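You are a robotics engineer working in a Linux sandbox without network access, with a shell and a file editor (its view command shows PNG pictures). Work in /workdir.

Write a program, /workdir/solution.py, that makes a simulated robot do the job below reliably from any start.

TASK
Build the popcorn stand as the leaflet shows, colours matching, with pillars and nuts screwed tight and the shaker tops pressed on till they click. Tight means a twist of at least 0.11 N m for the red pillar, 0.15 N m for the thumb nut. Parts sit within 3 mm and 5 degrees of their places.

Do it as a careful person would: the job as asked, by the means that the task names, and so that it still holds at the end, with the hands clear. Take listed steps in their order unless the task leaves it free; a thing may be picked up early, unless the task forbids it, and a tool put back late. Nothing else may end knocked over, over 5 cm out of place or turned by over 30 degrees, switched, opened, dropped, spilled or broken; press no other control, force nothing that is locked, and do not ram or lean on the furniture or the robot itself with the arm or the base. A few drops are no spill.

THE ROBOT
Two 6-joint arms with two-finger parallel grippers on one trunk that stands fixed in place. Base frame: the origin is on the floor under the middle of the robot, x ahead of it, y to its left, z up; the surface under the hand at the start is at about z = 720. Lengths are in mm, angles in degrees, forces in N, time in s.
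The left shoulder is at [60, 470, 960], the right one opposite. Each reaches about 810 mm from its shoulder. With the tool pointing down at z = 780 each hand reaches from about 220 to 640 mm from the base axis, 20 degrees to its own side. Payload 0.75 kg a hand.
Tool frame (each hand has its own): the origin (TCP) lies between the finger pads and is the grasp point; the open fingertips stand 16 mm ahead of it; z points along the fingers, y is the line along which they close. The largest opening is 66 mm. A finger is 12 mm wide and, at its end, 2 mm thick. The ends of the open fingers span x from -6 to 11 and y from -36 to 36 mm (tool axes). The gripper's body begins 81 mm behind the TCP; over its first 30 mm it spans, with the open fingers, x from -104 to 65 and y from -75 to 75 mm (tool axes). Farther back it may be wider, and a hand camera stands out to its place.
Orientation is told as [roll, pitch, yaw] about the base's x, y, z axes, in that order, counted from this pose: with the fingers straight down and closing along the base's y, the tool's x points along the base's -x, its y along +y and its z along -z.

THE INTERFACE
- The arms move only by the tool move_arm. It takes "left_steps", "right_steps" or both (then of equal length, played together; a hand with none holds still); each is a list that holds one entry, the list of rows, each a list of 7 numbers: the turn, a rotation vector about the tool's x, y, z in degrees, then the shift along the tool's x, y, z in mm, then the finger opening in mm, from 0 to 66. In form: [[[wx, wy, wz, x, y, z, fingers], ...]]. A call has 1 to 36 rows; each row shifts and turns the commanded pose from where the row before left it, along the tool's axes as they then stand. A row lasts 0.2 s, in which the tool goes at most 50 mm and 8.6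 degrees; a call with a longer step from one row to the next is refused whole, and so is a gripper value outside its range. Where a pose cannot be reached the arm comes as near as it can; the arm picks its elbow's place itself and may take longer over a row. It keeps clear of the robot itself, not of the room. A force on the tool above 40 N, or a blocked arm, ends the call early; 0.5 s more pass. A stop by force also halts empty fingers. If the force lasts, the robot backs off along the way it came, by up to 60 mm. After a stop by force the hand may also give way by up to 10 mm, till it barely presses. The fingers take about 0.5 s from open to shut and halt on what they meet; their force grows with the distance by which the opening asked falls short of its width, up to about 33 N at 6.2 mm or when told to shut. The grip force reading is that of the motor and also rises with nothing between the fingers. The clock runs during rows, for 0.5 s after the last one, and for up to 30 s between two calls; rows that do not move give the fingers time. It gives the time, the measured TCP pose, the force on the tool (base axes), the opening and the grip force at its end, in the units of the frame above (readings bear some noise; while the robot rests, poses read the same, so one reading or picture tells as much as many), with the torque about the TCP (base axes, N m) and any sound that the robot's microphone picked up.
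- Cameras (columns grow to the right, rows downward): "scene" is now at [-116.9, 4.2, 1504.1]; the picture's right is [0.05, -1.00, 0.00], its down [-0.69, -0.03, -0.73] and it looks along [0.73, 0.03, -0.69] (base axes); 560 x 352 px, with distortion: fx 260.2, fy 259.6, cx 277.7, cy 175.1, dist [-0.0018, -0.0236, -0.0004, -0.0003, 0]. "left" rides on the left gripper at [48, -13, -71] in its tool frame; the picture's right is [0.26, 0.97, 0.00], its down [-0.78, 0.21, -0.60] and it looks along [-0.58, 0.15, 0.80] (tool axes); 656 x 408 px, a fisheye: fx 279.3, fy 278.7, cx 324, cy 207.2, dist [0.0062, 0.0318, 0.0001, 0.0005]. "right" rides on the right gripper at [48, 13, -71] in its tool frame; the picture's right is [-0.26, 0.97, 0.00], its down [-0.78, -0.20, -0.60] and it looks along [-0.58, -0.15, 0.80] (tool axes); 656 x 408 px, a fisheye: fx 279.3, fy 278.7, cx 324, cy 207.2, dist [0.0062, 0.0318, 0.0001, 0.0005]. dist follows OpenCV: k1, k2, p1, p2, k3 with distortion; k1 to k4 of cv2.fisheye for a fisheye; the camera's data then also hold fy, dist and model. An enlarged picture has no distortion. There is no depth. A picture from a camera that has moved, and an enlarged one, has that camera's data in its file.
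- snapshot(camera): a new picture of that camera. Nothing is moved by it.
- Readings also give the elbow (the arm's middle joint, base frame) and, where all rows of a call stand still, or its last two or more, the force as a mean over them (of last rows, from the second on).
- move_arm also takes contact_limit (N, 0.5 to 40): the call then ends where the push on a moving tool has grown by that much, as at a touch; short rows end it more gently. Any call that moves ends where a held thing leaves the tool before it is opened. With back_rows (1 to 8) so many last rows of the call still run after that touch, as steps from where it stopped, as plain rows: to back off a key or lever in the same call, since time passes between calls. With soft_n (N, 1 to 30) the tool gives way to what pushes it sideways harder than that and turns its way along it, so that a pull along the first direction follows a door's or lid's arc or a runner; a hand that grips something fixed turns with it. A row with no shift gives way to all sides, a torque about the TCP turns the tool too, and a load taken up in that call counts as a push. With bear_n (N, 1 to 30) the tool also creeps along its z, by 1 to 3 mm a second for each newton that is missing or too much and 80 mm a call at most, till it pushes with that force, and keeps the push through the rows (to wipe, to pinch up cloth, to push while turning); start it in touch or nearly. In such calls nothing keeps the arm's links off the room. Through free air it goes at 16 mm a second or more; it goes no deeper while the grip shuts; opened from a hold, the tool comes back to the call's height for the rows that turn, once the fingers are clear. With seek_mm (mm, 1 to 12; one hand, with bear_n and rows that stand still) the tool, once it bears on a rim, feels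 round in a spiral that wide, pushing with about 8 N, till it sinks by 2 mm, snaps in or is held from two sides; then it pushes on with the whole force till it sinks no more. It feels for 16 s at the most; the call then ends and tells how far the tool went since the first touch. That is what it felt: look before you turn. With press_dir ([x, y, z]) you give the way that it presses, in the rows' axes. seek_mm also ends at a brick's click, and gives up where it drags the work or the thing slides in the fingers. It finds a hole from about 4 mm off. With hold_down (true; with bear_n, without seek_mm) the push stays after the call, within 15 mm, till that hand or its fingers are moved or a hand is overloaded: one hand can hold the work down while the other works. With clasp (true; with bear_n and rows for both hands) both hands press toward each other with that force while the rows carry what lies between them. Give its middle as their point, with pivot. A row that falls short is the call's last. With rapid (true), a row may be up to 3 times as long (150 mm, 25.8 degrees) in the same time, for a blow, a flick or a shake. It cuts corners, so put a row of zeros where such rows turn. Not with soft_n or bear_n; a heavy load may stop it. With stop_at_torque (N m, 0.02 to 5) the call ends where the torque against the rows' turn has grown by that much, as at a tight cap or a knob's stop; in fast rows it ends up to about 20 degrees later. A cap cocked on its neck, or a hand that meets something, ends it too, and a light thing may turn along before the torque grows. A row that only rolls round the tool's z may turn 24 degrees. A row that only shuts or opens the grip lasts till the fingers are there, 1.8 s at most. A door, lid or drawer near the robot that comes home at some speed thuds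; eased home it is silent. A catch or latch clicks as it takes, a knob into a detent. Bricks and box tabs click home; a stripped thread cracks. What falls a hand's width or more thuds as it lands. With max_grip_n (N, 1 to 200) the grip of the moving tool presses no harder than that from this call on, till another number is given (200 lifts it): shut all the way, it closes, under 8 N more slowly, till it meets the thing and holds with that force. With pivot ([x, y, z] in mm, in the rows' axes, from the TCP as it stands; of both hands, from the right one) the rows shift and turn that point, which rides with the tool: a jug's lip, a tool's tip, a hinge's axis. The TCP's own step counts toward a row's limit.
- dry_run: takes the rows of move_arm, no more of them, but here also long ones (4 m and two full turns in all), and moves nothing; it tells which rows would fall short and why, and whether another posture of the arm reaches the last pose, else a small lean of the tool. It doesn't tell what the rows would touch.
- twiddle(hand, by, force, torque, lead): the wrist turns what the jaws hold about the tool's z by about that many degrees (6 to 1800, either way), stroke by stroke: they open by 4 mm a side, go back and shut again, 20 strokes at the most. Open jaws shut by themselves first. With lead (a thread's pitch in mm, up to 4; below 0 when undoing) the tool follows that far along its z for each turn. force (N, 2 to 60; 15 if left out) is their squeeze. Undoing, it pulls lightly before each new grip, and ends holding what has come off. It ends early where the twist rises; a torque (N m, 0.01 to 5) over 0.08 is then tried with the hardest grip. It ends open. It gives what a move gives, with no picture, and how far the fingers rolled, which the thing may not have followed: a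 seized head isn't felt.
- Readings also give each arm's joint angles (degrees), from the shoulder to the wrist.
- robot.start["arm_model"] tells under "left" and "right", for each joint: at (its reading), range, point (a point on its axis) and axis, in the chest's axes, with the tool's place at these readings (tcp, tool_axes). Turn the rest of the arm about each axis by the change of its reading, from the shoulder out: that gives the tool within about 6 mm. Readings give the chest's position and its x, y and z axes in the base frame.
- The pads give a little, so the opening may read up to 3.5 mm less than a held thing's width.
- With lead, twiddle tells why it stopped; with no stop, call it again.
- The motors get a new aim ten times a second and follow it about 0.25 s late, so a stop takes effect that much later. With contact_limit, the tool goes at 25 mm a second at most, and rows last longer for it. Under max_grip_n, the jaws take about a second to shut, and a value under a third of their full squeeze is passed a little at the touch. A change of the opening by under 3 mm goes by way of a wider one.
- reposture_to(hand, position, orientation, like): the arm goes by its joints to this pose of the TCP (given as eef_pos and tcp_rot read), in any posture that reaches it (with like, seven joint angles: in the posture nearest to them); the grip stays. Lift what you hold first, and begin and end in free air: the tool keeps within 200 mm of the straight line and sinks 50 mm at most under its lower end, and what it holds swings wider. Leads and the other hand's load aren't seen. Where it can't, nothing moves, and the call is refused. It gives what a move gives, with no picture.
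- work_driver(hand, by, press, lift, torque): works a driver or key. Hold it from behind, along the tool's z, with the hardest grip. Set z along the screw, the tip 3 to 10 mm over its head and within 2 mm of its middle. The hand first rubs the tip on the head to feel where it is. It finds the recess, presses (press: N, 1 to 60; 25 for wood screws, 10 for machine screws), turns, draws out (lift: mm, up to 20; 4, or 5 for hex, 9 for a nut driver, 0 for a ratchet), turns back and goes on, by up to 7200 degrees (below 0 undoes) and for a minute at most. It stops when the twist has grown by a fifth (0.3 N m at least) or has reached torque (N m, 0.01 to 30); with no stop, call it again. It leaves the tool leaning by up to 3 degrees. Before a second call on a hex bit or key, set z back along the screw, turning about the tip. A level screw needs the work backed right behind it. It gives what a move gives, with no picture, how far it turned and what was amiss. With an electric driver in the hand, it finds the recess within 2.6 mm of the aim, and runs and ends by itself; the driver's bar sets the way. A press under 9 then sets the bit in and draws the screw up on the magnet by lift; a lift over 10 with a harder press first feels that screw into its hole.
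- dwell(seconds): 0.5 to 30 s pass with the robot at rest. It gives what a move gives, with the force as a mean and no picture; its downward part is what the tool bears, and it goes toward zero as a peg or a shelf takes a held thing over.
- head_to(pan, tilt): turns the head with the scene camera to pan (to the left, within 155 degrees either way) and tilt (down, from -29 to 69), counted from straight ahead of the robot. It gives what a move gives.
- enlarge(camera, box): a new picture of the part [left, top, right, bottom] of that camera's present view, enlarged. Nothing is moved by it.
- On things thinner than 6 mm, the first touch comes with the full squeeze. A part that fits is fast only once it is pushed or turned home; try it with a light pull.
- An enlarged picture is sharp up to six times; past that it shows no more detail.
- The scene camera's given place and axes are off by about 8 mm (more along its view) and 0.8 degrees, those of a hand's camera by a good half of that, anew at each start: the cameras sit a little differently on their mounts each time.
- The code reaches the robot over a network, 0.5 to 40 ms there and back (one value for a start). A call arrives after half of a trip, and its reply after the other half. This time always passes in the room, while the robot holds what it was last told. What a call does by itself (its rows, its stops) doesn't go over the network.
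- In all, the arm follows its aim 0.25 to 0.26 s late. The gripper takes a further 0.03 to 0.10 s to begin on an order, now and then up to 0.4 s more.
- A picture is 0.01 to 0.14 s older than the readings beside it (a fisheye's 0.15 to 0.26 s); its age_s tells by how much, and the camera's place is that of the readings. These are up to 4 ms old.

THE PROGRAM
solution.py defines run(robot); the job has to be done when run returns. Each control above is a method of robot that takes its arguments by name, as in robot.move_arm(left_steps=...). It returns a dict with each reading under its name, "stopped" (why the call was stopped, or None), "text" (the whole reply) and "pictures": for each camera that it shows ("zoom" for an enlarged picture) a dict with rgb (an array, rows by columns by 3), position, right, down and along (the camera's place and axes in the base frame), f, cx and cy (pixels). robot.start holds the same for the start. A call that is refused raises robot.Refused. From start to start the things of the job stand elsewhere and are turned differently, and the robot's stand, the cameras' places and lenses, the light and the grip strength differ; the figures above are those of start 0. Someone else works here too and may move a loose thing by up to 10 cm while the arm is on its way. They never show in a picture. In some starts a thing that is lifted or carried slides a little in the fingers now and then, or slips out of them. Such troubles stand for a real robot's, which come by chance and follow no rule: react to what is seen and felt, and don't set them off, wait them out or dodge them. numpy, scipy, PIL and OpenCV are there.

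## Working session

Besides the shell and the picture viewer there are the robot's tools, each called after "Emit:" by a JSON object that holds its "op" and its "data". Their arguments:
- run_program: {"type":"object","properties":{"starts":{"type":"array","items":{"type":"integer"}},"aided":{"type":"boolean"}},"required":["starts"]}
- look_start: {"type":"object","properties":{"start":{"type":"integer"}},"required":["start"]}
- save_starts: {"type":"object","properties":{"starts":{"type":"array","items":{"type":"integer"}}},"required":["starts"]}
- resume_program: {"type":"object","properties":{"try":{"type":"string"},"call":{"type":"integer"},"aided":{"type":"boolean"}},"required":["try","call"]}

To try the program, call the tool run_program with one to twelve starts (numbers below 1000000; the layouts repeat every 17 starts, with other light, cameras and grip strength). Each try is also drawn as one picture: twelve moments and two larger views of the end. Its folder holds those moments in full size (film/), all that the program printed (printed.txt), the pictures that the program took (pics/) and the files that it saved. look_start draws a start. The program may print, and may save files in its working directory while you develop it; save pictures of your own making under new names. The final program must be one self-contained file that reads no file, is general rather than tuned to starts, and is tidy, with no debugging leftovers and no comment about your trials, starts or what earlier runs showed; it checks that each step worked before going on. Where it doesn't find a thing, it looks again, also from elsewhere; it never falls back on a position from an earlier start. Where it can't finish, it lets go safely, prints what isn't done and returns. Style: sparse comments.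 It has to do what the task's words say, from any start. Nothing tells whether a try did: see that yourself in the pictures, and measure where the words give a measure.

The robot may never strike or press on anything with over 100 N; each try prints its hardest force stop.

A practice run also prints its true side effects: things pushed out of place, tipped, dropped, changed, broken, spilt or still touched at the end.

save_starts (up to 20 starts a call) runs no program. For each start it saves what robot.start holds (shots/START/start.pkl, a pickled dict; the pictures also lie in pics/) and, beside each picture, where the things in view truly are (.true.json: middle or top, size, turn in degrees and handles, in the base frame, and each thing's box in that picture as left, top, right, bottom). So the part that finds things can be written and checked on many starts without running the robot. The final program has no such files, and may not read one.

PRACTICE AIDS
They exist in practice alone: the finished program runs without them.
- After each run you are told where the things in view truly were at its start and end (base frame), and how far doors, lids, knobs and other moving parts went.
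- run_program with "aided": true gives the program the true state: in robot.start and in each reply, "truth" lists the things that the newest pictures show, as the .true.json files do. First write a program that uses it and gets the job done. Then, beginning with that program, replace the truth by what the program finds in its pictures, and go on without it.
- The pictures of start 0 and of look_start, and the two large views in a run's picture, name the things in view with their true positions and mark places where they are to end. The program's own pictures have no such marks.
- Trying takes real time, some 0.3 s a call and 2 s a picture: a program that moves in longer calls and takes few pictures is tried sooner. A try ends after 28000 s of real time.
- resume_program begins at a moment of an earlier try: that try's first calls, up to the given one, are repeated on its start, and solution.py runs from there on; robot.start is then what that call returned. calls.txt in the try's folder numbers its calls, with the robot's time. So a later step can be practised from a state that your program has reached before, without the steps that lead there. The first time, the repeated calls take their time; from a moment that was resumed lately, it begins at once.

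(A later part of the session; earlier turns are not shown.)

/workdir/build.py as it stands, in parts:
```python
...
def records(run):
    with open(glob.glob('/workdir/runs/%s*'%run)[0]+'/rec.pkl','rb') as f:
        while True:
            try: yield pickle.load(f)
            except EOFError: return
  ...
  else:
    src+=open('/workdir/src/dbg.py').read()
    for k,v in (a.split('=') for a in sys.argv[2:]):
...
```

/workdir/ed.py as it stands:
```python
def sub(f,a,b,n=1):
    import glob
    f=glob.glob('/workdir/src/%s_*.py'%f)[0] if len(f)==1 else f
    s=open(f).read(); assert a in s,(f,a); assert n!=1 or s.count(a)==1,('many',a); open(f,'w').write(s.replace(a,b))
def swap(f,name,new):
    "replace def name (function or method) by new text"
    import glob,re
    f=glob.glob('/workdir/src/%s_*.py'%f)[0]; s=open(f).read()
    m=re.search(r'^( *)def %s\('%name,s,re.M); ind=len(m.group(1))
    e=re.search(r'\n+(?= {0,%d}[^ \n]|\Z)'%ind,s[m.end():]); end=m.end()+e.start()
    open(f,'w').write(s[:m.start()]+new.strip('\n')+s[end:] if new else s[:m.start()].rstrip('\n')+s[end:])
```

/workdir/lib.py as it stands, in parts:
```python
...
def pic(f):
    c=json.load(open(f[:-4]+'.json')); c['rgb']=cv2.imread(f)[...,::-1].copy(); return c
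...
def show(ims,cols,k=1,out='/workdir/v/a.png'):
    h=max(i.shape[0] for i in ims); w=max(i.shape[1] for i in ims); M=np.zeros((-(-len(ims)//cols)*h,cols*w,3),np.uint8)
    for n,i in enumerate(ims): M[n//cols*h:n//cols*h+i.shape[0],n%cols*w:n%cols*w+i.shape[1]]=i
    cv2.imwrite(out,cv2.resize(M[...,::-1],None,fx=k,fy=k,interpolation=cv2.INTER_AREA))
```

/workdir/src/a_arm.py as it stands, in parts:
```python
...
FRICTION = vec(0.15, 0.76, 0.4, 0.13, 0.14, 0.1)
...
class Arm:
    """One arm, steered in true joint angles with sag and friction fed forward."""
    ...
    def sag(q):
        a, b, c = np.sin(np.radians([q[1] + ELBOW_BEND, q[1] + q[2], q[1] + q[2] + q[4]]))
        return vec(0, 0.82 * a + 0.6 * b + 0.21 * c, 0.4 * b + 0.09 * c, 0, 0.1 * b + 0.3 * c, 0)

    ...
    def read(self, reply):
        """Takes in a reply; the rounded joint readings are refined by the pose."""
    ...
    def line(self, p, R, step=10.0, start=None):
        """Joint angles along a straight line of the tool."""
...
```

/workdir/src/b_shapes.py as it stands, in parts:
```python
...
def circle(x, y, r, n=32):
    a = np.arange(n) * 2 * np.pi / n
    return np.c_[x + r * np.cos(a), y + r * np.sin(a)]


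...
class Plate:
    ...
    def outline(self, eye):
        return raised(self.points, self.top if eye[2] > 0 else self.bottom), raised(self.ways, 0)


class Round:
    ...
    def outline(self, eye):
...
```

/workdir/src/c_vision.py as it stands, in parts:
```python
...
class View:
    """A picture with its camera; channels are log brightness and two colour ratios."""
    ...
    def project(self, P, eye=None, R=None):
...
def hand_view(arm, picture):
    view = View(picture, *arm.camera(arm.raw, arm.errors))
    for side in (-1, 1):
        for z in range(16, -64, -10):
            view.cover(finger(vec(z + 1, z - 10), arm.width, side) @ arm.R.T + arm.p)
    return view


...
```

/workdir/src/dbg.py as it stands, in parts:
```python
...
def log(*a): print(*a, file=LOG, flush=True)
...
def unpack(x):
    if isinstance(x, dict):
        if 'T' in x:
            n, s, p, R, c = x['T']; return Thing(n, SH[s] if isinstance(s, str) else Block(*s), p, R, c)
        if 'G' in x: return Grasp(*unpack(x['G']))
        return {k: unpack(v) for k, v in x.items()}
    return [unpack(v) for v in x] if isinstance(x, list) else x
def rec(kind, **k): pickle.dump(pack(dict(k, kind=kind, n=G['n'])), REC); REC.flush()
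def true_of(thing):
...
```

```bash
cd /workdir && cat > lg.sh <<'E'
# lg.sh RUN [from to] : non-move lines ; lm.sh for moves
f=$(ls -d runs/$1* | head -1)/log.txt
awk -v a=${2:-0} -v b=${3:-999999} -v m=${M:-0} '$1=="."{n=$2; if(!m) next} n>=a&&n<=b' $f | tr -s ' ' | sed 's/\[ /[/g; s/ \]/]/g; s/np.float64//g; s/array//g; s/\.\([] ]\)/\1/g' | cut -c1-${W:-170}
E
bash lg.sh 027
```

```text
STEP 0 t 0 real 0 get_bearings
 found base [558.36 -12.47 737.22] -84.8158895024704 0.7201156280592408
 found rack [555 288 752] -89.0 0.79
 found sign [671 291 728] -89.2 0.54
 found right board [646 -512 719] -90.1 0.42
 found leaflet [719 -99 721] -88.6 0.5
 calib [0.87 0.91 0.83 0.88 0.8 0.84 0.87 0.79 0.84 0.78 0.86 0.87 0.73 0.7 0.85 0.75 0.86 0.69 1]
 calib [0.87 0.91 0.82 0.88 0.77 0.83 0.87 0.78 0.84 0.79 0.86 0.87 0.74 0.7 0.85 0.75 0.86 0.69 1]
 calib [0.87 0.88 0.78 0.88 0.78 0.72 0.87 0.67 0.82 0.79 0.86 0.86 0.74 0.71 0.83 0.74 0.86 0.66 1]
 calib [0.87 0.89 0.76 0.87 0.78 0.71 0.88 0.64 0.81 0.78 0.86 0.87 0.73 0.71 0.83 0.75 0.86 0.63 1]
 errors [0.29 -0.44 0.07 -2.39 -2.65 -0.62 -1.36 -2.13 -3.04 -0.17 -0.61 0.01 -2.33 2.69 4.48 0.59 0.29 0]
 errors [-0.12 -0.22 -0.4 0.28 -0.48 -1.43 -5.82 -1.34 6.01 -0.23 -0.06 -0.02 -1.74 -0.96 2.81 -0.33 0.45 -0]
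 scene [10.37 -4.9 -10.86 1.16 0.68 -0.33]
 calibrated [0.87 0.9 0.73 0.87 0.78 0.69 0.89 0.62 0.8 0.78 0.86 0.86 0.73 0.7 0.82 0.75 0.86 0.63] [558.9 -5.83 720] ERR [1.9 -2.8 -0.5] tilt 0 yaw -0.3
 found rack [552 292 745] -90.1 0.87
 found sign [659 291 728] -90.7 0.58
 found right board [549 -306 722] -90.2 0.78
 found leaflet [695 -8 722] -89.9 0.82
 spot 74 blue tub 0.78 [792.1 -391.5 762.2] tilt 1 ERR [3.1 -3.5 -0.8] tilt 0
 spot 74 yellow tub 0.81 [634.1 -206.2 771.3] tilt 1 ERR [2.1 -3.2 -0.7] tilt 0
 spot 74 red tub 0.70 [322 -308.7 762.1] tilt 1 ERR [2 -2.7 -0.9] tilt 0
 spot 74 blue shaker 0.64 [643.6 -288.3 761.4] tilt 2 ERR [2.6 -3.3 -0.6] tilt 0
 spot 74 yellow shaker 0.62 [583.3 -485.4 753] tilt 2 ERR [2.3 -3.4 -0] tilt 0
 spot 74 red shaker 0.60 [458.7 -211.5 761.9] tilt 1 ERR [2.7 -2.5 -0.1] tilt 0
 spot 74 blue top 0.86 [552.9 -413.4 737] tilt 0 ERR [0.9 -2.4 -0] tilt 0
 spot 74 yellow top 0.63 [463.2 -492.1 727.6] tilt 0 ERR [0.2 -2.1 -0.4] tilt 0
 spot 74 red top 0.71 [475.9 -315.3 736.6] tilt 0 ERR [0.9 -2.3 -0.4] tilt 0
 spot 74 left pillar 0.83 [365.9 298.1 750.8] tilt 1 ERR [2.9 -1.9 -0.2] tilt 0
 spot 74 right pillar 0.64 [452.8 476.9 751] tilt 1 ERR [2.8 -2.1 0] tilt 0
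 spot 74 left nut 0.94 [397.4 181.9 730] tilt 0 ERR [2.4 -2.1 0] tilt 0
 spot 74 right nut 0.90 [380.1 -38.8 729.7] tilt 0 ERR [2.1 -1.8 -0.3] tilt 0
STEP 74 t 121.6 real 102 place_base
 spot 77 right nut 0.85 [380 -39.1 729.7] tilt 0 ERR [2 -2.1 -0.3] tilt 0
 shift right nut ('right', (0.0), ([385., -395., 730]), 0)
 fit 80 grip right nut 0.85 d [0.4 0.4 -0.7] r [-0.3 -0.1 0] ERR [2.4 -1.7 -1] tilt 0
 fit 83 grip right nut 0.89 d [0 -0 -0.2] r [-0.6 0.3 -0] ERR [2.4 -1.8 -1.2] tilt 0
 fit 90 check_hold right nut 0.72 d [-0 0.9 0.7] r [0.6 0.7 0.1] ERR [2.5 -1.7 -1.1] tilt 1
 drag right 25 of 26
 fit 102 grip base 0.79 d [0.5 0.4 -0.4] r [-0.4 -0 -0.1] ERR [2.4 -2.5 -0.9] tilt 0 yaw -0.5
 fit 107 grip base 0.85 d [-0 0.1 -0.3] r [-0.5 -0.1 -0] ERR [2.4 -2.4 -1.2] tilt 0 yaw -0.5
 spot 120 base 0.88 [341.9 -42.5 730.2] tilt 1 ERR [1.9 -2.5 -0.3] tilt 0 yaw 0.0
 drag right 4 of 4
 fit 123 grip base 0.72 d [-1.3 0.4 0.2] r [-0.4 -0.4 0] ERR [0.7 -2.2 -0.3] tilt 0 yaw 0.0
 fit 126 grip base 0.84 d [1 0.3 -0.5] r [-0.5 -0 0] ERR [1.8 -2 -0.8] tilt 0 yaw 0.1
 spot 141 base 0.88 [309.1 -28.4 730.3] tilt 1 ERR [2.1 -2.4 -0.2] tilt 0 yaw -0.6
 drag left 3 of 3
 fit 145 grip base 0.91 d [-2.1 4.7 -0.4] r [0.4 -0.4 0.3] ERR [0 2.1 -0.9] tilt 0 yaw -0.3
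 fit 151 grip base 0.89 d [-0.2 -0.2 0] r [0.4 -0.4 0] ERR [-0.1 2 -0.9] tilt 0 yaw -0.3
 spot 168 base 0.89 [318.7 -39.4 729.9] tilt 1 ERR [1.7 -2.4 -0.6] tilt 0 yaw -0.1
STEP 168 t 256.9 real 189 mount left pillar
 spot 172 left pillar 1.00 [458.3 478.9 750.4] tilt 0 ERR [8.3 -0.1 -0.6] tilt 0
 fit 175 grip left pillar 0.89 d [1.4 0.7 0.9] r [0.4 0.7 0] ERR [9.7 0.6 0.4] tilt 0
 fit 178 grip left pillar 0.90 d [0.1 -0.6 1.4] r [0.6 0.4 0] ERR [9.5 0.2 1.8] tilt 0
 fit 184 check_hold left pillar 0.91 d [1.3 -0.2 1] r [0.2 0.6 0.1] ERR [9.9 -0.5 2.3] tilt 0
 fit 187 check_hold left pillar 0.87 d [0.4 -0.1 -0.2] r [0.5 0.6 0] ERR [3.8 2.1 -1.6] tilt 0
 fit 187 sight base 0.92 d [2.3 3.8 0.2] r [0.1 0 0.2] ERR [4.1 1.3 -0.3] tilt 0 yaw 0.1
 fit 190 check_hold left pillar 0.87 d [-0 -0.2 0.3] r [0.1 -0.1 0] ERR [4.3 2.2 -1.9] tilt 1
 fit 190 sight base 0.92 d [0 0.4 0.2] r [0.1 0.1 0.1] ERR [4.1 1.7 -0.3] tilt 0 yaw 0.2
 insert left pillar 0 [339.79 84.76 777.22]
 fit 200 check_hold left pillar 0.87 d [-0.1 -0 0.1] r [0.6 -0.3 0] ERR [4.2 2 -2.1] tilt 1
 fit 200 sight base 0.93 d [-0 -0.4 0.2] r [0.1 0 0] ERR [4.1 1.3 -0.3] tilt 0 yaw 0.2
 insert left pillar 1 [339.21 85.04 777.08]
 fit 209 check_hold left pillar 0.93 d [-0.2 -0.4 0.6] r [0.4 -0.6 -0] ERR [3.7 1.7 -0.7] tilt 1
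 fit 209 sight base 0.93 d [0.1 -0.1 0.2] r [0.1 0 -0] ERR [4.2 1.2 -0.3] tilt 0 yaw 0.2
 insert left pillar 2 [340.28 83.66 776.46]
 fit 222 check_hold left pillar 0.90 d [0.1 -0.2 -0.2] r [2.1 -0.2 0] ERR [3.9 2.5 -2] tilt 2
 fit 222 sight base 0.94 d [-0.1 0.2 0.3] r [0.1 0 0] ERR [4.1 1.4 -0.2] tilt 0 yaw 0.2
 insert left pillar 3 [340.74 86.43 776.62]
 tight left pillar [0.13 0.17 0.19 0.22 0.22]
 fit 280 sight base 0.72 d [-1 1.3 -0.1] r [0.1 0.1 0.6] ERR [2 0.7 -0.6] tilt 0 yaw -0.2
 fit 280 confirm left pillar 0.76 d [1.3 -1.2 1.9] r [-1 -1 -0] ERR [1.7 -1.4 2.2] tilt 0
 confirm left pillar [1.33 -1.25 1.89] 1.4
SETBACK 280 the left pillar does not sit right
STEP 288 t 385.8 real 288 mount left pillar
 spot 291 left pillar 0.86 [341.5 83.3 770.3] tilt 0 ERR [3.5 -1.7 -0.7] tilt 0
 spot 291 left nut 0.94 [397.4 180.9 738.8] tilt 9 ERR [2.4 -3.1 8.8] tilt 0
 fit 294 grip left pillar 0.78 d [0.5 2.6 -0.8] r [0.3 0.2 0] ERR [4 0.9 -1.6] tilt 0
 fit 297 grip left pillar 0.79 d [0.1 0.9 -0.5] r [1.1 0.3 0] ERR [4 2 -2.1] tilt 0
 tight left pillar [0.12 0.23 0.22]
 fit 311 sight base 0.92 d [2.1 0.2 0.5] r [0.1 0.1 -0.1] ERR [4.1 0.9 -0] tilt 0 yaw -0.3
 fit 311 confirm left pillar 0.61 d [1.6 0 -1.3] r [-0.2 0.4 -0] ERR [3.2 1.1 -0.5] tilt 0
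 confirm left pillar [1.55 0 -1.31] 0.5
STEP 311 t 409.3 real 306 mount right pillar
 spot 314 right pillar 0.86 [367.9 301.9 750.6] tilt 1 ERR [4.9 1.9 -0.4] tilt 0
 shift right pillar ('left', (1.0), ([270., -145., 771]), 0)
 fit 317 grip right pillar 0.89 d [-1.7 1.8 -0.1] r [0.8 -0.7 -0] ERR [3.2 3.8 -0.5] tilt 0
 fit 321 grip right pillar 0.88 d [-0.2 -0.2 -0.1] r [0.6 -0.4 0] ERR [2.9 4 -0.6] tilt 0
 fit 333 check_hold right pillar 0.94 d [0.5 -0 -1.2] r [-0.1 -1.2 0] ERR [2.8 3.3 1.3] tilt 1
 spot 345 right pillar 0.84 [286.8 -154.5 770.4] tilt 2 ERR [1.8 -1.5 -0.6] tilt 0
 fit 349 grip right pillar 0.84 d [0.4 0.6 -0.5] r [0.8 -1.1 0] ERR [2.2 -0.9 -1.1] tilt 0
 fit 353 grip right pillar 0.89 d [0.3 0.1 0.1] r [0.5 -0.9 0] ERR [2.5 -0.8 -1.1] tilt 0
 fit 361 check_hold right pillar 0.88 d [1.6 0.7 0.5] r [-0.1 3.1 -0] ERR [3.3 -0.6 -1.7] tilt 0
 fit 364 check_hold right pillar 0.91 d [0 0 -3.7] r [0.2 0.2 0] ERR [0.2 -2.6 -1.4] tilt 2
 fit 364 sight base 0.91 d [-1.7 -4 -0.3] r [-0.3 0.1 -0.4] ERR [2.4 -3.1 -0.8] tilt 0 yaw -0.7
 fit 367 check_hold right pillar 0.91 d [-0 -0 -0.1] r [-0 -0.1 0] ERR [-0.4 -2.1 -2] tilt 1
 fit 367 sight base 0.91 d [-0.2 0.2 -0.3] r [-0.3 0.1 -0] ERR [2.3 -3 -0.8] tilt 0 yaw -0.7
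 insert right pillar 0 [342.34 -156.16 780.98]
 tight right pillar [0.17 0.25 0.29]
 fit 427 sight base 0.88 d [-2.6 -1.8 0] r [-0.3 0.1 -1.1] ERR [1.6 -1.9 -0.5] tilt 0 yaw -0.8
 fit 427 confirm right pillar 0.89 d [1.9 0.2 -1.8] r [0.7 -0.1 0] ERR [1 -1.7 -0.9] tilt 0
 confirm right pillar [1.87 0.2 -1.83] 0.7
SETBACK 427 the right pillar does not sit right
STEP 435 t 565.9 real 421 mount right pillar
 spot 439 right pillar 0.76 [338.5 -159.7 770.5] tilt 0 ERR [1.5 -2.7 -0.5] tilt 0
 fit 442 grip right pillar 0.93 d [-0.6 0.4 -1] r [1 2 -0] ERR [0.9 -2.3 -1.5] tilt 0
 fit 445 grip right pillar 0.93 d [0.1 0 0.3] r [0 -0.2 -0] ERR [1 -2.3 -1.2] tilt 0
 tight right pillar [0.17 0.3 0.25]
 fit 458 sight base 0.89 d [0.7 -1 0] r [-0.2 0.2 0] ERR [2.3 -3 -0.5] tilt 0 yaw -0.7
 fit 458 confirm right pillar 0.90 d [1.1 0.8 -2.2] r [0.4 0.8 -0] ERR [1.1 -2.3 -1.6] tilt 0
 confirm right pillar [1.1 0.81 -2.15] 0.9
SETBACK 458 the right pillar does not sit right
STEP 466 t 596.8 real 442 mount right pillar
 spot 470 right pillar 0.77 [339.1 -159.5 770.3] tilt 1 ERR [2.1 -2.5 -0.7] tilt 0
 fit 473 grip right pillar 0.89 d [-0.4 -0 -0.3] r [-0.7 -0.2 0] ERR [1.7 -2.5 -0.9] tilt 0
 fit 477 grip right pillar 0.92 d [0.3 0.3 0.1] r [-0.5 0.4 0] ERR [1.6 -2.6 -0.8] tilt 0
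 tight right pillar [0.22]
 fit 490 sight base 0.89 d [0.2 0.1 -0.1] r [-0.3 0.2 0] ERR [2.5 -2.9 -0.6] tilt 0 yaw -0.7
 fit 490 confirm right pillar 0.91 d [0.8 0.5 -2.5] r [0.7 1.4 -0] ERR [0.1 -2.5 -1.9] tilt 0
 confirm right pillar [0.83 0.47 -2.54] 1.6
SETBACK 490 the right pillar does not sit right
END 490 618.0 458
```

```bash
cd /workdir && M=1 W=150 bash lg.sh 027 185 280 | grep -v " fit "
```

```text
  185 l go<insert 17 t 279.7 p [337 78.9 810.4] z [0.8 0.5] q6 -136 F [1.6 -2 2.6] T [0.17 0.19 0.03] w 23.7 21.8 
  186 l look<sight 1 t 280.4 p [336.9 78.9 810.2] z [0.8 0.5] q6 -136 F [1.1 -1 2.8] T [0.17 0.19 0.04] w 23.7 21.9 
  188 l slide<insert 4 t 281.9 p [339.4 85.1 792.8] z [1.2 0.1] q6 -135 F [0.7 -2.2 2.2] T [0.24 0.1 0] w 23.7 21.8 
  189 l look<sight 1 t 282.7 p [339.3 85.3 792.6] z [1.1 0.2] q6 -135 F [0 -2 2.3] T [0.17 0.08 -0.02] w 23.7 21.4 
 insert left pillar 0 [339.79 84.76 777.22]
  191 l settle<insert 1 t 283.5 p [339.4 85.3 789.9] z [1.1 0.2] q6 -135 F [0.4 1.1 2.8] T [0.16 0.17 0.03] w 23.7 21.7 
  192 l settle<insert 1 t 284.3 p [339.4 85.3 789.7] z [1.1 0.2] q6 -135 F [-1.3 0.7 2.7] T [0.11 0.14 0.05] w 23.7 22.1 
  193 l settle<insert 1 t 285.0 p [339.9 84.8 789.6] z [1.2 0] q6 -135 F [1 -1.9 -1.3] T [0.16 0.05 0.01] w 23.7 22.3 
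  194 l lower<insert 1 t 285.7 p [340.8 83.5 788] z [1.5 -0.4] q6 -135 F [1 -1.7 2.9] T [0.19 0.09 -0.02] w 23.7 21.7 
  195 l lower<insert 1 t 286.5 p [339.8 83.8 785.9] z [1.1 -0.3] q6 -135 F [-6.3 7.4 3.3] T [-0.17 -0.18 -0.05] w 23.7 22.0 
  196 l lower<insert 1 t 287.2 p [340.1 83.7 785.9] z [1.2 -0.3] q6 -135 F [-1.8 2.3 7.4] T [0.2 0.2 0.09] w 23.7 22.4 
  197 l lower<insert 1 t 287.9 p [340.2 83.6 785.7] z [1.2 -0.4] q6 -135 F [0.6 -1.2 11.4] T [0.21 0.14 0.02] w 23.7 22.2 
  198 l slide<insert 2 t 288.9 p [340.2 83.3 792] z [1.3 -0.5] q6 -135 F [2.2 -2.4 -4] T [-0.16 -0.17 -0.02] w 23.7 22.2 
  199 l look<sight 1 t 289.6 p [340.2 83.2 792.3] z [1.3 -0.5] q6 -135 F [1.7 -2.8 -6.1] T [-0.18 -0.13 -0.01] w 23.7 21.3 
 insert left pillar 1 [339.21 85.04 777.08]
  201 l settle<insert 1 t 290.5 p [338.7 84.7 790.5] z [0.8 -0.7] q6 -134 F [5.5 -8.1 -2.5] T [0.22 0.1 -0.02] w 23.7 21.9 
  202 l settle<insert 1 t 291.2 p [339.3 85.4 790.5] z [1 -0.6] q6 -134 F [4.6 -7.5 -3.9] T [0.13 0.17 0.05] w 23.7 21.5 
  203 l lower<insert 1 t 292.0 p [339.9 84.3 789.9] z [1 -1] q6 -134 F [-4 6.1 1.9] T [-0.09 -0.03 -0.02] w 23.7 22.4 
  204 l lower<insert 1 t 292.8 p [339.2 85.2 786.6] z [0.9 -0.7] q6 -134 F [-4.4 5.6 0.2] T [-0.1 -0.02 0.02] w 23.7 21.6 
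  205 l lower<insert 1 t 293.6 p [339 85.4 785.7] z [0.8 -0.6] q6 -134 F [-4 6.7 4] T [0.19 0.03 -0.02] w 23.7 22.0 
  206 l lower<insert 1 t 294.3 p [340 84.5 785.6] z [0.8 -1] q6 -134 F [0.4 -0.5 10.3] T [0.25 0.09 -0.01] w 23.7 22.3 
  207 l slide<insert 2 t 295.2 p [339.1 85.5 791.8] z [0.8 -0.5] q6 -134 F [0.7 0.4 -5.6] T [-0.21 -0.08 0.01] w 23.7 22.3 
  208 l look<sight 1 t 296.0 p [339 85.3 792.1] z [0.8 -0.5] q6 -134 F [0.4 -0.5 -6] T [-0.2 -0.04 0.02] w 23.7 21.9 
 insert left pillar 2 [340.28 83.66 776.46]
  210 l settle<insert 1 t 296.9 p [340.2 82.2 791.5] z [0.8 -1.5] q6 -133 F [-2.4 3.7 2.4] T [0.2 0.04 -0.01] w 23.7 21.6 
  211 l settle<insert 1 t 297.6 p [340.6 82.3 791.2] z [0.8 -1.5] q6 -133 F [-1.8 3.5 1.8] T [-0.12 -0.01 0.03] w 23.7 22.3 
  212 l settle<insert 1 t 298.4 p [340.5 82.7 789.9] z [0.7 -1.4] q6 -133 F [-3.3 2.6 1.9] T [0.02 0.07 0.05] w 23.7 21.9 
  213 l settle<insert 1 t 299.1 p [340.3 84.7 789.1] z [0.6 -0.8] q6 -133 F [-3.4 4.4 1.5] T [-0.2 -0.05 0.05] w 23.7 22.3 
  214 l settle<insert 1 t 299.8 p [340.1 84.6 789.1] z [0.5 -0.8] q6 -134 F [-2.6 5.2 1.6] T [0.09 -0.01 -0.08] w 23.7 21.5 
  215 l settle<insert 1 t 300.6 p [340.2 84.5 789.1] z [0.5 -0.8] q6 -134 F [-3 4.8 1.1] T [0.09 0 -0.04] w 23.7 22.6 
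  216 l lower<insert 1 t 301.3 p [340.7 83.5 786.8] z [-0 -1.2] q6 -133 F [-4 6.8 1.9] T [0.2 0.08 -0.03] w 23.7 22.2 
  217 l lower<insert 1 t 302.0 p [341 83 785.4] z [0.1 -1.5] q6 -133 F [2.1 -4 8.4] T [0.16 0.18 0.05] w 23.7 21.9 
  218 l lower<insert 1 t 302.8 p [340.9 82.7 785.2] z [0.2 -1.5] q6 -133 F [1.1 -0.5 9.4] T [0.05 0.06 0.01] w 23.7 21.9 
  219 l lower<insert 1 t 303.5 p [341 82.5 785.2] z [0.2 -1.5] q6 -133 F [-4.3 6 9.2] T [-0.14 -0.14 -0.04] w 23.7 21.9 
  220 l slide<insert 2 t 304.4 p [340.1 83.5 790.7] z [0.1 -1.1] q6 -133 F [0.3 -0.3 -5.2] T [-0.22 -0.09 0.03] w 23.7 22.5 
  221 l look<sight 1 t 305.2 p [340.2 83.3 791] z [0.1 -1.1] q6 -133 F [0.7 0.3 -5.3] T [-0.23 -0.08 0.06] w 23.7 21.9 
 insert left pillar 3 [340.74 86.43 776.62]
  223 l settle<insert 1 t 306.1 p [341.4 86.8 789] z [-0 -2.4] q6 -132 F [5.4 -7.3 -3.4] T [0.18 0.08 -0.02] w 23.7 22.3 
  224 l settle<insert 1 t 306.8 p [339.7 86.1 788.5] z [-0.2 -3.1] q6 -132 F [6.3 -8.7 -4.3] T [0.22 0.09 -0.03] w 23.7 21.9 
  225 l settle<insert 1 t 307.6 p [340.2 86.4 788.6] z [-0.1 -3] q6 -132 F [3.1 -5.1 -4.6] T [-0.1 -0.03 -0.01] w 23.7 22.2 
  226 l settle<insert 1 t 308.3 p [340.2 86.5 788.9] z [-0.1 -3] q6 -132 F [3.5 -4.4 -4.3] T [-0.15 -0.03 0.05] w 23.7 21.6 
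  227 l settle<insert 1 t 309.1 p [340.5 86.6 789] z [-0.1 -3] q6 -132 F [3.3 -4.6 -5.1] T [-0.1 -0.03 0.04] w 23.7 22.6 
  228 l lower<insert 1 t 309.8 p [342.3 87.6 787.1] z [0.2 -3.4] q6 -131 F [1.1 -1.1 2.8] T [0.2 0.07 -0.04] w 23.7 22.0 
  229 l lower<insert 1 t 310.5 p [342.4 87.5 784.7] z [0 -3.3] q6 -131 F [-5.3 7.4 0.5] T [-0.18 -0.11 0.05] w 23.7 22.3 
  230 l lower<insert 1 t 311.2 p [342.7 86.3 783.7] z [0.2 -3.4] q6 -131 F [-4.3 5.8 3.9] T [0.18 0.21 0.02] w 23.7 22.1 
  231 l lower<insert 1 t 312.0 p [341.6 87 781.3] z [0.1 -3.3] q6 -131 F [0.2 -1.3 3.2] T [0.08 0.11 0.02] w 23.7 21.9 
  232 l lower<insert 1 t 312.7 p [341.5 86.8 778.6] z [-0 -3.1] q6 -131 F [-5.6 7.2 5.8] T [0.02 0.19 0.07] w 23.7 22.0 
  233 l roll<screw 12 t 315.7 p [339.5 84.8 777.5] z [0.2 -3] q6 135 F [-2.7 3.3 5.9] T [0.29 0.11 0.02] w 24.0 21.8 
  234 l ease<screw 1 t 316.4 p [339.4 84.8 777.4] z [0.2 -3] q6 135 F [1.3 -2.5 0.1] T [0.25 0.02 0.01] w 24.0 22.3 
  235 l fingers<screw 2 t 317.5 p [339.8 84.4 777.6] z [0.3 -3.1] q6 135 F [1.4 -3.2 -1.2] T [0.19 0.08 -0.03] w 35.8 0.1 
  236 l roll<screw 12 t 320.5 p [340.4 84.2 777.7] z [0.4 -3.1] q6 -135 F [-0.2 -0.6 -1.7] T [-0.02 -0.07 0.01] w 35.8 0.1 
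  237 l settle<screw 1 t 321.3 p [341.2 84.9 778.1] z [0.6 -1] q6 -136 F [-4.1 7.3 2.2] T [-0.2 -0.07 -0.01] w 35.8 0.1 
  238 l settle<screw 1 t 322.0 p [340.8 84.1 778] z [0.2 -0.6] q6 -136 F [-5.1 6.9 1.5] T [-0.19 -0.13 0.02] w 35.8 0.0 
  239 l settle<screw 1 t 322.9 p [339.7 84 778.1] z [-0.3 -0.4] q6 -136 F [-0.9 2.7 1.2] T [0.19 0.06 -0.02] w 35.8 0.1 
  240 l settle<screw 1 t 323.6 p [339.2 84.6 776.9] z [-0.3 -0.3] q6 -136 F [2.4 -2.9 1.2] T [0.16 0.13 0.03] w 35.8 0.1 
  241 l fingers<screw 2 t 324.8 p [340.2 85.3 777] z [-0.2 -0.3] q6 -136 F [1.1 -1 3.9] T [0.01 0.04 0.06] w 23.7 21.6 
  242 l roll<screw 12 t 327.7 p [338.9 85.2 776.2] z [-0.3 -0.2] q6 134 F [-0.6 2 4.1] T [-0.06 0.06 0.07] w 23.7 22.1 
  243 l ease<screw 1 t 328.4 p [338.8 85.2 776.2] z [-0.2 -0.2] q6 134 F [-0.6 0.1 -3.2] T [-0.2 -0.03 0.01] w 23.7 22.1 
  244 l fingers<screw 2 t 329.6 p [339 84.9 776.2] z [-0.2 -0.3] q6 135 F [3.6 -5 -1.6] T [0.22 0.14 0.02] w 35.8 0.0 
  245 l roll<screw 12 t 332.5 p [338.1 85.2 776.4] z [-0.4 -0.1] q6 -135 F [0 -0.1 -0.3] T [0.18 0.1 -0.03] w 35.8 0.0 
  246 l settle<screw 1 t 333.2 p [338.2 85.1 776.4] z [-0.4 -0.2] q6 -135 F [-0.5 -0.3 -0.6] T [0.08 0.07 -0.04] w 35.8 0.1 
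  247 l settle<screw 1 t 334.1 p [340.3 85.1 776.8] z [0.1 -0.3] q6 -135 F [0.4 0.7 -1.3] T [-0.18 -0.06 0] w 35.8 0.1 
  248 l settle<screw 1 t 334.8 p [338.8 86 776.5] z [-0.4 0.1] q6 -135 F [-4.8 5.4 1.2] T [-0.07 -0.12 -0.02] w 35.8 0.0 
  249 l settle<screw 1 t 335.5 p [338.7 85.5 776.5] z [-0.4 -0.1] q6 -135 F [-1.3 2.8 3] T [0.23 0.1 -0.03] w 35.8 0.0 
  250 l fingers<screw 2 t 336.7 p [339.2 85.2 776.4] z [-0.4 -0.2] q6 -135 F [-3.2 6.2 4] T [0.07 0.03 -0.05] w 23.7 22.1 
  251 l roll<screw 12 t 339.6 p [339.2 85.1 775.8] z [-0.3 -0.2] q6 134 F [0.6 0.3 8.3] T [0.35 0.16 -0.01] w 23.7 22.1 
  252 l ease<screw 1 t 340.4 p [339.1 85 775.7] z [-0.3 -0.2] q6 134 F [2.3 -4.8 0.6] T [0.28 0.12 -0.03] w 23.7 22.0 
  253 l fingers<screw 2 t 341.5 p [339.2 84.6 775.8] z [-0.2 -0.3] q6 134 F [2.9 -4 -2.4] T [0.15 0.09 -0.03] w 35.8 0.0 
  254 l roll<screw 12 t 344.4 p [339.6 84.4 776.1] z [-0.1 -0.4] q6 -135 F [-2.1 1.7 -0.2] T [0.08 0.02 -0.01] w 35.8 0.1 
  255 l settle<screw 1 t 345.1 p [339.9 84.5 776.1] z [-0.1 -0.3] q6 -135 F [-2.8 3.1 -1.5] T [-0.22 -0.09 0.03] w 35.8 0.0 
  256 l settle<screw 1 t 345.9 p [339 85.2 776.2] z [-0.3 -0.1] q6 -135 F [-2.9 3.5 -1.1] T [-0.16 -0.19 -0.05] w 35.8 0.1 
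  257 l fingers<screw 2 t 347.0 p [339.2 85.3 776.3] z [-0.3 -0.2] q6 -135 F [2.5 -2.7 0] T [0.3 0.18 -0.03] w 23.7 22.1 
  258 l roll<screw 12 t 350.0 p [339.7 84.8 776.5] z [-0.2 -0.2] q6 134 F [1.8 -2.4 0] T [0.45 0.11 0.02] w 23.7 21.8 
  259 l ease<screw 1 t 350.7 p [339.9 84.7 776.3] z [-0.2 -0.3] q6 134 F [1.3 -1.4 0.2] T [0.22 -0.01 0.01] w 23.7 22.1 
  260 l fingers<screw 2 t 351.8 p [340.5 84.2 776.5] z [-0.1 -0.4] q6 135 F [3.5 -5.1 -1.4] T [0.17 0.1 -0.02] w 35.8 0.1 
  261 l roll<screw 12 t 355.0 p [340 84.6 776.7] z [-0.2 -0.3] q6 -135 F [-0.5 1.8 -1.2] T [-0.17 -0.09 0.01] w 35.8 0.1 
  262 l fingers<screw 2 t 356.1 p [340.1 84.7 776.8] z [-0.1 -0.3] q6 -135 F [-1.3 1.9 0.7] T [-0.2 -0.04 -0.01] w 23.7 21.9 
  263 l roll<screw 12 t 359.1 p [340.8 84.8 776.6] z [-0.2 -0.4] q6 134 F [-1.6 3.7 0.6] T [0.12 0.08 0.06] w 23.7 22.7 
  264 l ease<screw 1 t 359.8 p [341.1 84.7 776.5] z [-0.1 -0.5] q6 134 F [2 0.5 -0.4] T [0.37 0.19 0.01] w 23.7 22.5 
  265 l fingers<screw 2 t 360.7 p [341.6 84.7 776.6] z [0 -0.5] q6 134 F [-2 3.5 -1.4] T [-0.13 -0.09 0.02] w 35.8 0.0 
  266 l roll<screw 12 t 363.6 p [341.6 83.3 776.7] z [0 -0.8] q6 -135 F [3.2 -4 0] T [0.16 0.11 0] w 35.8 0.1 
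  267 l settle<screw 1 t 364.4 p [341.2 84.2 776.7] z [-0.1 -0.6] q6 -135 F [-2 1.3 -1] T [-0.2 -0.1 0.01] w 35.8 0.0 
  268 l settle<screw 1 t 365.1 p [340.9 85.1 776.7] z [-0.1 -0.3] q6 -135 F [0.1 -1.7 0.7] T [0.16 0.19 0.02] w 35.8 0.2 
  269 l fingers<screw 2 t 366.2 p [340.9 85.2 776.7] z [-0.1 -0.3] q6 -135 F [-1.7 1.7 0.2] T [-0.13 0 0.05] w 23.7 22.3 
  270 l roll<screw 12 t 368.3 p [341 84.4 776.8] z [-0.2 -0.5] q6 -7 F [2.4 -3.9 0.6] T [0.12 0.07 -0.15] w 23.7 22.1 stopped in row 7 (left hand): th
  271 l roll<screw 1 t 369.0 p [341 84.3 776.8] z [-0.2 -0.6] q6 -5 F [0.1 -1.3 0.1] T [0.14 -0.08 0.13] w 23.7 22.4 
  272 l roll<screw 1 t 369.7 p [341 84.3 776.8] z [-0.2 -0.6] q6 -1 F [0.5 -0.5 1.1] T [0.16 -0.01 0.17] w 23.7 22.2 
  273 l roll<screw 1 t 370.5 p [341 84.4 776.7] z [-0.3 -0.6] q6 2 F [0.4 -0.5 1.5] T [0.19 -0.03 0.19] w 23.7 21.7 
  274 l roll<screw 1 t 371.2 p [341 84.3 776.7] z [-0.3 -0.7] q6 6 F [0.6 -1.4 0.6] T [0.25 0 0.22] w 23.7 22.0 
  275 l roll<screw 1 t 371.9 p [340.9 84.3 776.7] z [-0.4 -0.7] q6 10 F [0.3 -1.6 1.1] T [0.19 -0.02 0.22] w 23.7 22.0 
 tight left pillar [0.13 0.17 0.19 0.22 0.22]
  276 l ease<screw 1 t 372.7 p [341 83.9 777.6] z [-0.4 -0.6] q6 10 F [-1.5 0.8 -6.6] T [-0.17 -0.25 -0.17] w 23.7 21.7 
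  277 l fingers<screw 2 t 374.0 p [340.8 83.9 777.9] z [-0.5 -0.6] q6 10 F [-0.2 0.7 -0.9] T [-0.07 -0.15 -0.05] w 35.8 0.0 
  278 l withdraw<screw 6 t 375.8 p [345.6 82.3 842.2] z [0.1 -1.7] q6 8 F [0.8 0.1 -4.9] T [-0.22 -0.1 0.06] w 35.8 0.1 
  279 l look<sight 1 t 376.5 p [345.8 82.1 842.5] z [0.2 -1.7] q6 8 F [0.6 -0.6 -5.4] T [-0.18 -0.09 0.02] w 35.8 0.0 
 confirm left pillar [1.33 -1.25 1.89] 1.4
SETBACK 280 the left pillar does not sit right
```

```bash
cd /workdir && cat >> lib.py <<'E'
_d=open('/workdir/src/dbg.py').read(); exec(_d[_d.index('SH = '):_d.index('def rec(')])
from build import records
class Run:
    def __init__(s,name):
        s.dir=glob.glob('/workdir/runs/%s*'%name)[0]; s.recs=[unpack(r) for r in records(name)]; s.by={r['n']:r for r in s.recs if r['kind'] in('view','top')}; s.c={}
    def of(s,kind): return [r for r in s.recs if r['kind']==kind]
    def view(s,n):
        n=n['V'] if isinstance(n,dict) else n
        if n not in s.c:
            r=s.by[n]
            if r['kind']=='top':
                rgb=cv2.imread(s.dir+'/top%d.png'%n)[...,::-1].copy(); c=next((c for c in s.of('cal') if c['top']['V']==n),r); v=View(dict(rgb=rgb,f=r['f'],cx=r['c'][0],cy=r['c'][1]),c['eye'],c['Rc'],rgb.sum(2)==0)
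            else:
                A=types.SimpleNamespace(camera=lambda *a:(r['eye'],r['Rc']),raw=r['raw'],errors=r['errors'],width=r['width'],R=r['R'],p=r['p'],sign=1 if r['side']=='left' else -1)
                v=hand_view(A,pic(s.dir+'/pics/%03d_%s.png'%(n,r['side'])))
            v.rec=r; s.c[n]=v
            if len(s.c)>40: s.c.pop(next(iter(s.c)))
        return s.c[n]
def crop(view,thing,others=(),size=300,pad=1.25,also=(),mask=False):
    u=view.project(thing.cloud); c=(u.min(0)+u.max(0))/2; k=size/(np.ptp(u,axis=0).max()*pad)
    rgb=np.uint8(view.rgb*(.6+.4*view.mask[...,None])+(1-view.mask[...,None])*[50,0,50]) if mask else view.rgb
    im=cv2.warpAffine(rgb,np.c_[np.eye(2)*k,size/2-k*c],(size,size),flags=cv2.INTER_CUBIC)
    for t,col in [(a,(255,0,255)) for a in also]+[(thing,(0,255,0))]:
        for u in view.project(t.outline(view.eye,others)[0]): cv2.circle(im,tuple(np.int32(((u-c)*k+size/2).round())),1,col,-1)
    return im
E
export OMP_NUM_THREADS=1 OPENBLAS_NUM_THREADS=1; python - <<'E'
from lib import *
R=Run('027'); ims=[]
for r in R.of('fit'):
    if r['n'] in(178,190,280,367,427,90) and isinstance(r['found'].shape,Round): ims.append(crop(R.view(r['views'][-1]),r['found'],r['known'],400,mask=True))
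show(ims,3)
E
```

```text
Traceback (most recent call last):
  File "<stdin>", line 4, in <module>
  File "/workdir/lib.py", line 31, in view
    v=hand_view(A,pic(s.dir+'/pics/%03d_%s.png'%(n,r['side'])))
                  ~~~^^^^^^^^^^^^^^^^^^^^^^^^^^^^^^^^^^^^^^^^^
  File "/workdir/lib.py", line 8, in pic
    c=json.load(open(f[:-4]+'.json')); c['rgb']=cv2.imread(f)[...,::-1].copy(); return c
                ~~~~^^^^^^^^^^^^^^^^
FileNotFoundError: [Errno 2] No such file or directory: '/workdir/runs/027_start14/pics/090_right.json'
```

View /workdir/v/a.png

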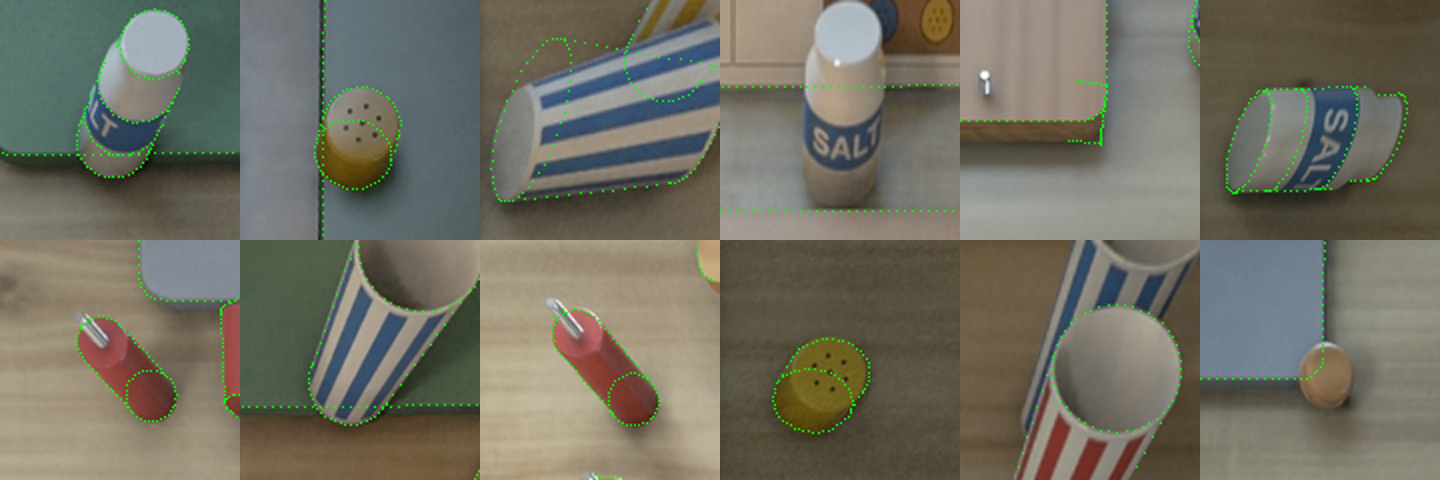

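```bash
cd /workdir && ls runs/027_start14/pics | grep png | tr '\n' ' '; grep -n "snapshot" runs/027_start14/calls.txt | awk '{print $1}' | tr '\n' ' ' | cut -c1-400; df -h /workdir | tail -1; du -sh runs
```

```text
000_left.png 000_right.png 000_scene.png 008_scene.png 009_zoom.png 010_zoom.png 011_zoom.png 012_zoom.png 013_zoom.png 014_zoom.png 015_zoom.png 016_zoom.png 020_left.png 024_left.png 027_left.png 032_left.png 037_left.png 041_left.png 045_left.png 049_left.png 052_left.png 058_right.png 062_right.png 065_right.png 069_right.png 074_right.png 077_right.png 081_right.png 084_right.png 089_right.png 093_right.png 096_right.png 099_right.png 107_right.png 121_right.png 126_right.png 140_right.png 144_right.png 147_right.png 163_right.png 168_left.png 174_left.png 193_right.png 197_left.png 201_left.png 204_left.png 210_left.png 214_left.png 217_left.png 227_left.png 237_left.png 250_left.png 312_left.png 324_left.png 327_left.png 330_left.png 345_left.png 348_left.png 351_left.png 355_left.png 368_left.png 381_right.png 385_right.png 389_right.png 397_right.png 401_right.png 404_right.png 467_right.png 479_right.png 482_right.png 485_right.png 499_right.png 511_right.png 514_right.png 518_right.png 532_right.png 7:7 18:18 21:21 24:24 28:28 32:32 35:35 38:38 41:41 44:44 48:48 51:51 54:54 57:57 61:61 64:64 67:67 70:70 74:74 77:77 80:80 83:83 90:90 102:102 107:107 120:120 123:123 126:126 141:141 145:145 151:151 168:168 172:172 175:175 178:178 184:184 187:187 190:190 200:200 209:209 222:222 280:280 291:291 294:294 297:297 311:311 314:314 317:317 321:321 333:333 345:345 349:349 353:353 361:361 364:364 367:367 
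/dev/vda        252G  2.7G   79G   4% /
893M	runs
```

```bash
cd /workdir && python - <<'E'
from ed import *
sub('lib.py',"pic(s.dir+'/pics/%03d_%s.png'%(n,r['side']))","pic(s.files[n])")
sub('lib.py',"; s.c={}\n","""; s.c={}
        fs=sorted([f for f in glob.glob(s.dir+'/pics/*t.png') if '/000_' not in f],key=lambda f:int(f.split('/')[-1].split('_')[0])); vs=s.of('view')
        if len(fs)!=len(vs): print('pics',len(fs),'views',len(vs))
        s.files={r['n']:f for r,f in zip(vs,fs[-len(vs):] if len(fs)>len(vs) else fs)}
""")
E
export OMP_NUM_THREADS=1 OPENBLAS_NUM_THREADS=1; python - <<'E'
from lib import *
R=Run('027'); ims=[]
for r in R.of('fit'):
    if r['n'] in(178,190,280,367,427,90) and isinstance(r['found'].shape,Round): ims.append(crop(R.view(r['views'][-1]),r['found'],r['known'],400,mask=True))
show(ims,3)
E
```

```text
(no output)
```

View /workdir/v/a.png

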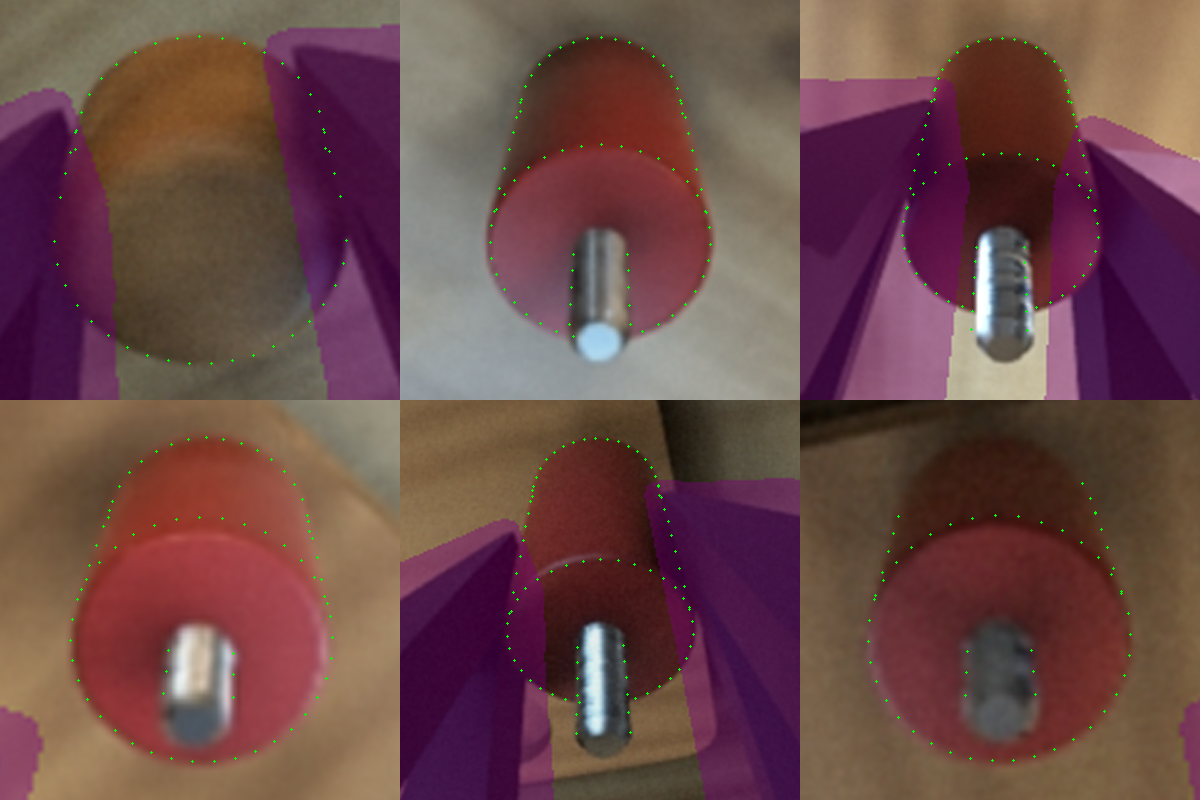

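```bash
cd /workdir && export OMP_NUM_THREADS=1 OPENBLAS_NUM_THREADS=1; cat > tj.py <<'E'
from lib import *
im=np.full((800,1500,3),255,np.uint8)
for name in sys.argv[1:]:
  R=Run(name)
  for side in('left','right'):
    M=[r for r in R.of('move') if r['side']==side]
    for a,b in zip(M,M[1:]):
        w=b['who'][0]
        if w not in('settle','slide','look','lower') or b['n']-a['n']>2: continue
        if w=='lower' and b['force'][2]>5: continue
        d=b['aim']+Arm.sag(b['raw'])-a['raw']; y=b['raw']-a['raw']
        for j in range(6):
            k=[250,110,150,250,250,250][j]
            if abs(d[j]*k)<248 and abs(y[j]*k)<198: cv2.circle(im,(int(j%3*500+250+d[j]*k),int(j//3*400+200-y[j]*k)),2,(200,0,0) if side=='left' else (0,0,220),-1 if w!='look' else 1)
for j in range(6):
    k=[250,110,150,250,250,250][j];c=(j%3*500+250,j//3*400+200)
    for s in(-1,1): cv2.line(im,(int(c[0]+s*FRICTION[j]*k),c[1]),(int(c[0]+s*(FRICTION[j]*k+150)),c[1]-s*150),(0,170,0))
    cv2.line(im,(c[0],c[1]-190),(c[0],c[1]+190),(0,0,0)); cv2.putText(im,'J%d 1deg=%dpx'%(j+1,k),(c[0]-240,c[1]-170),0,.6,(0,0,0))
cv2.imwrite('v/a.png',im)
E
python tj.py 027
```

```text
(no output)
```

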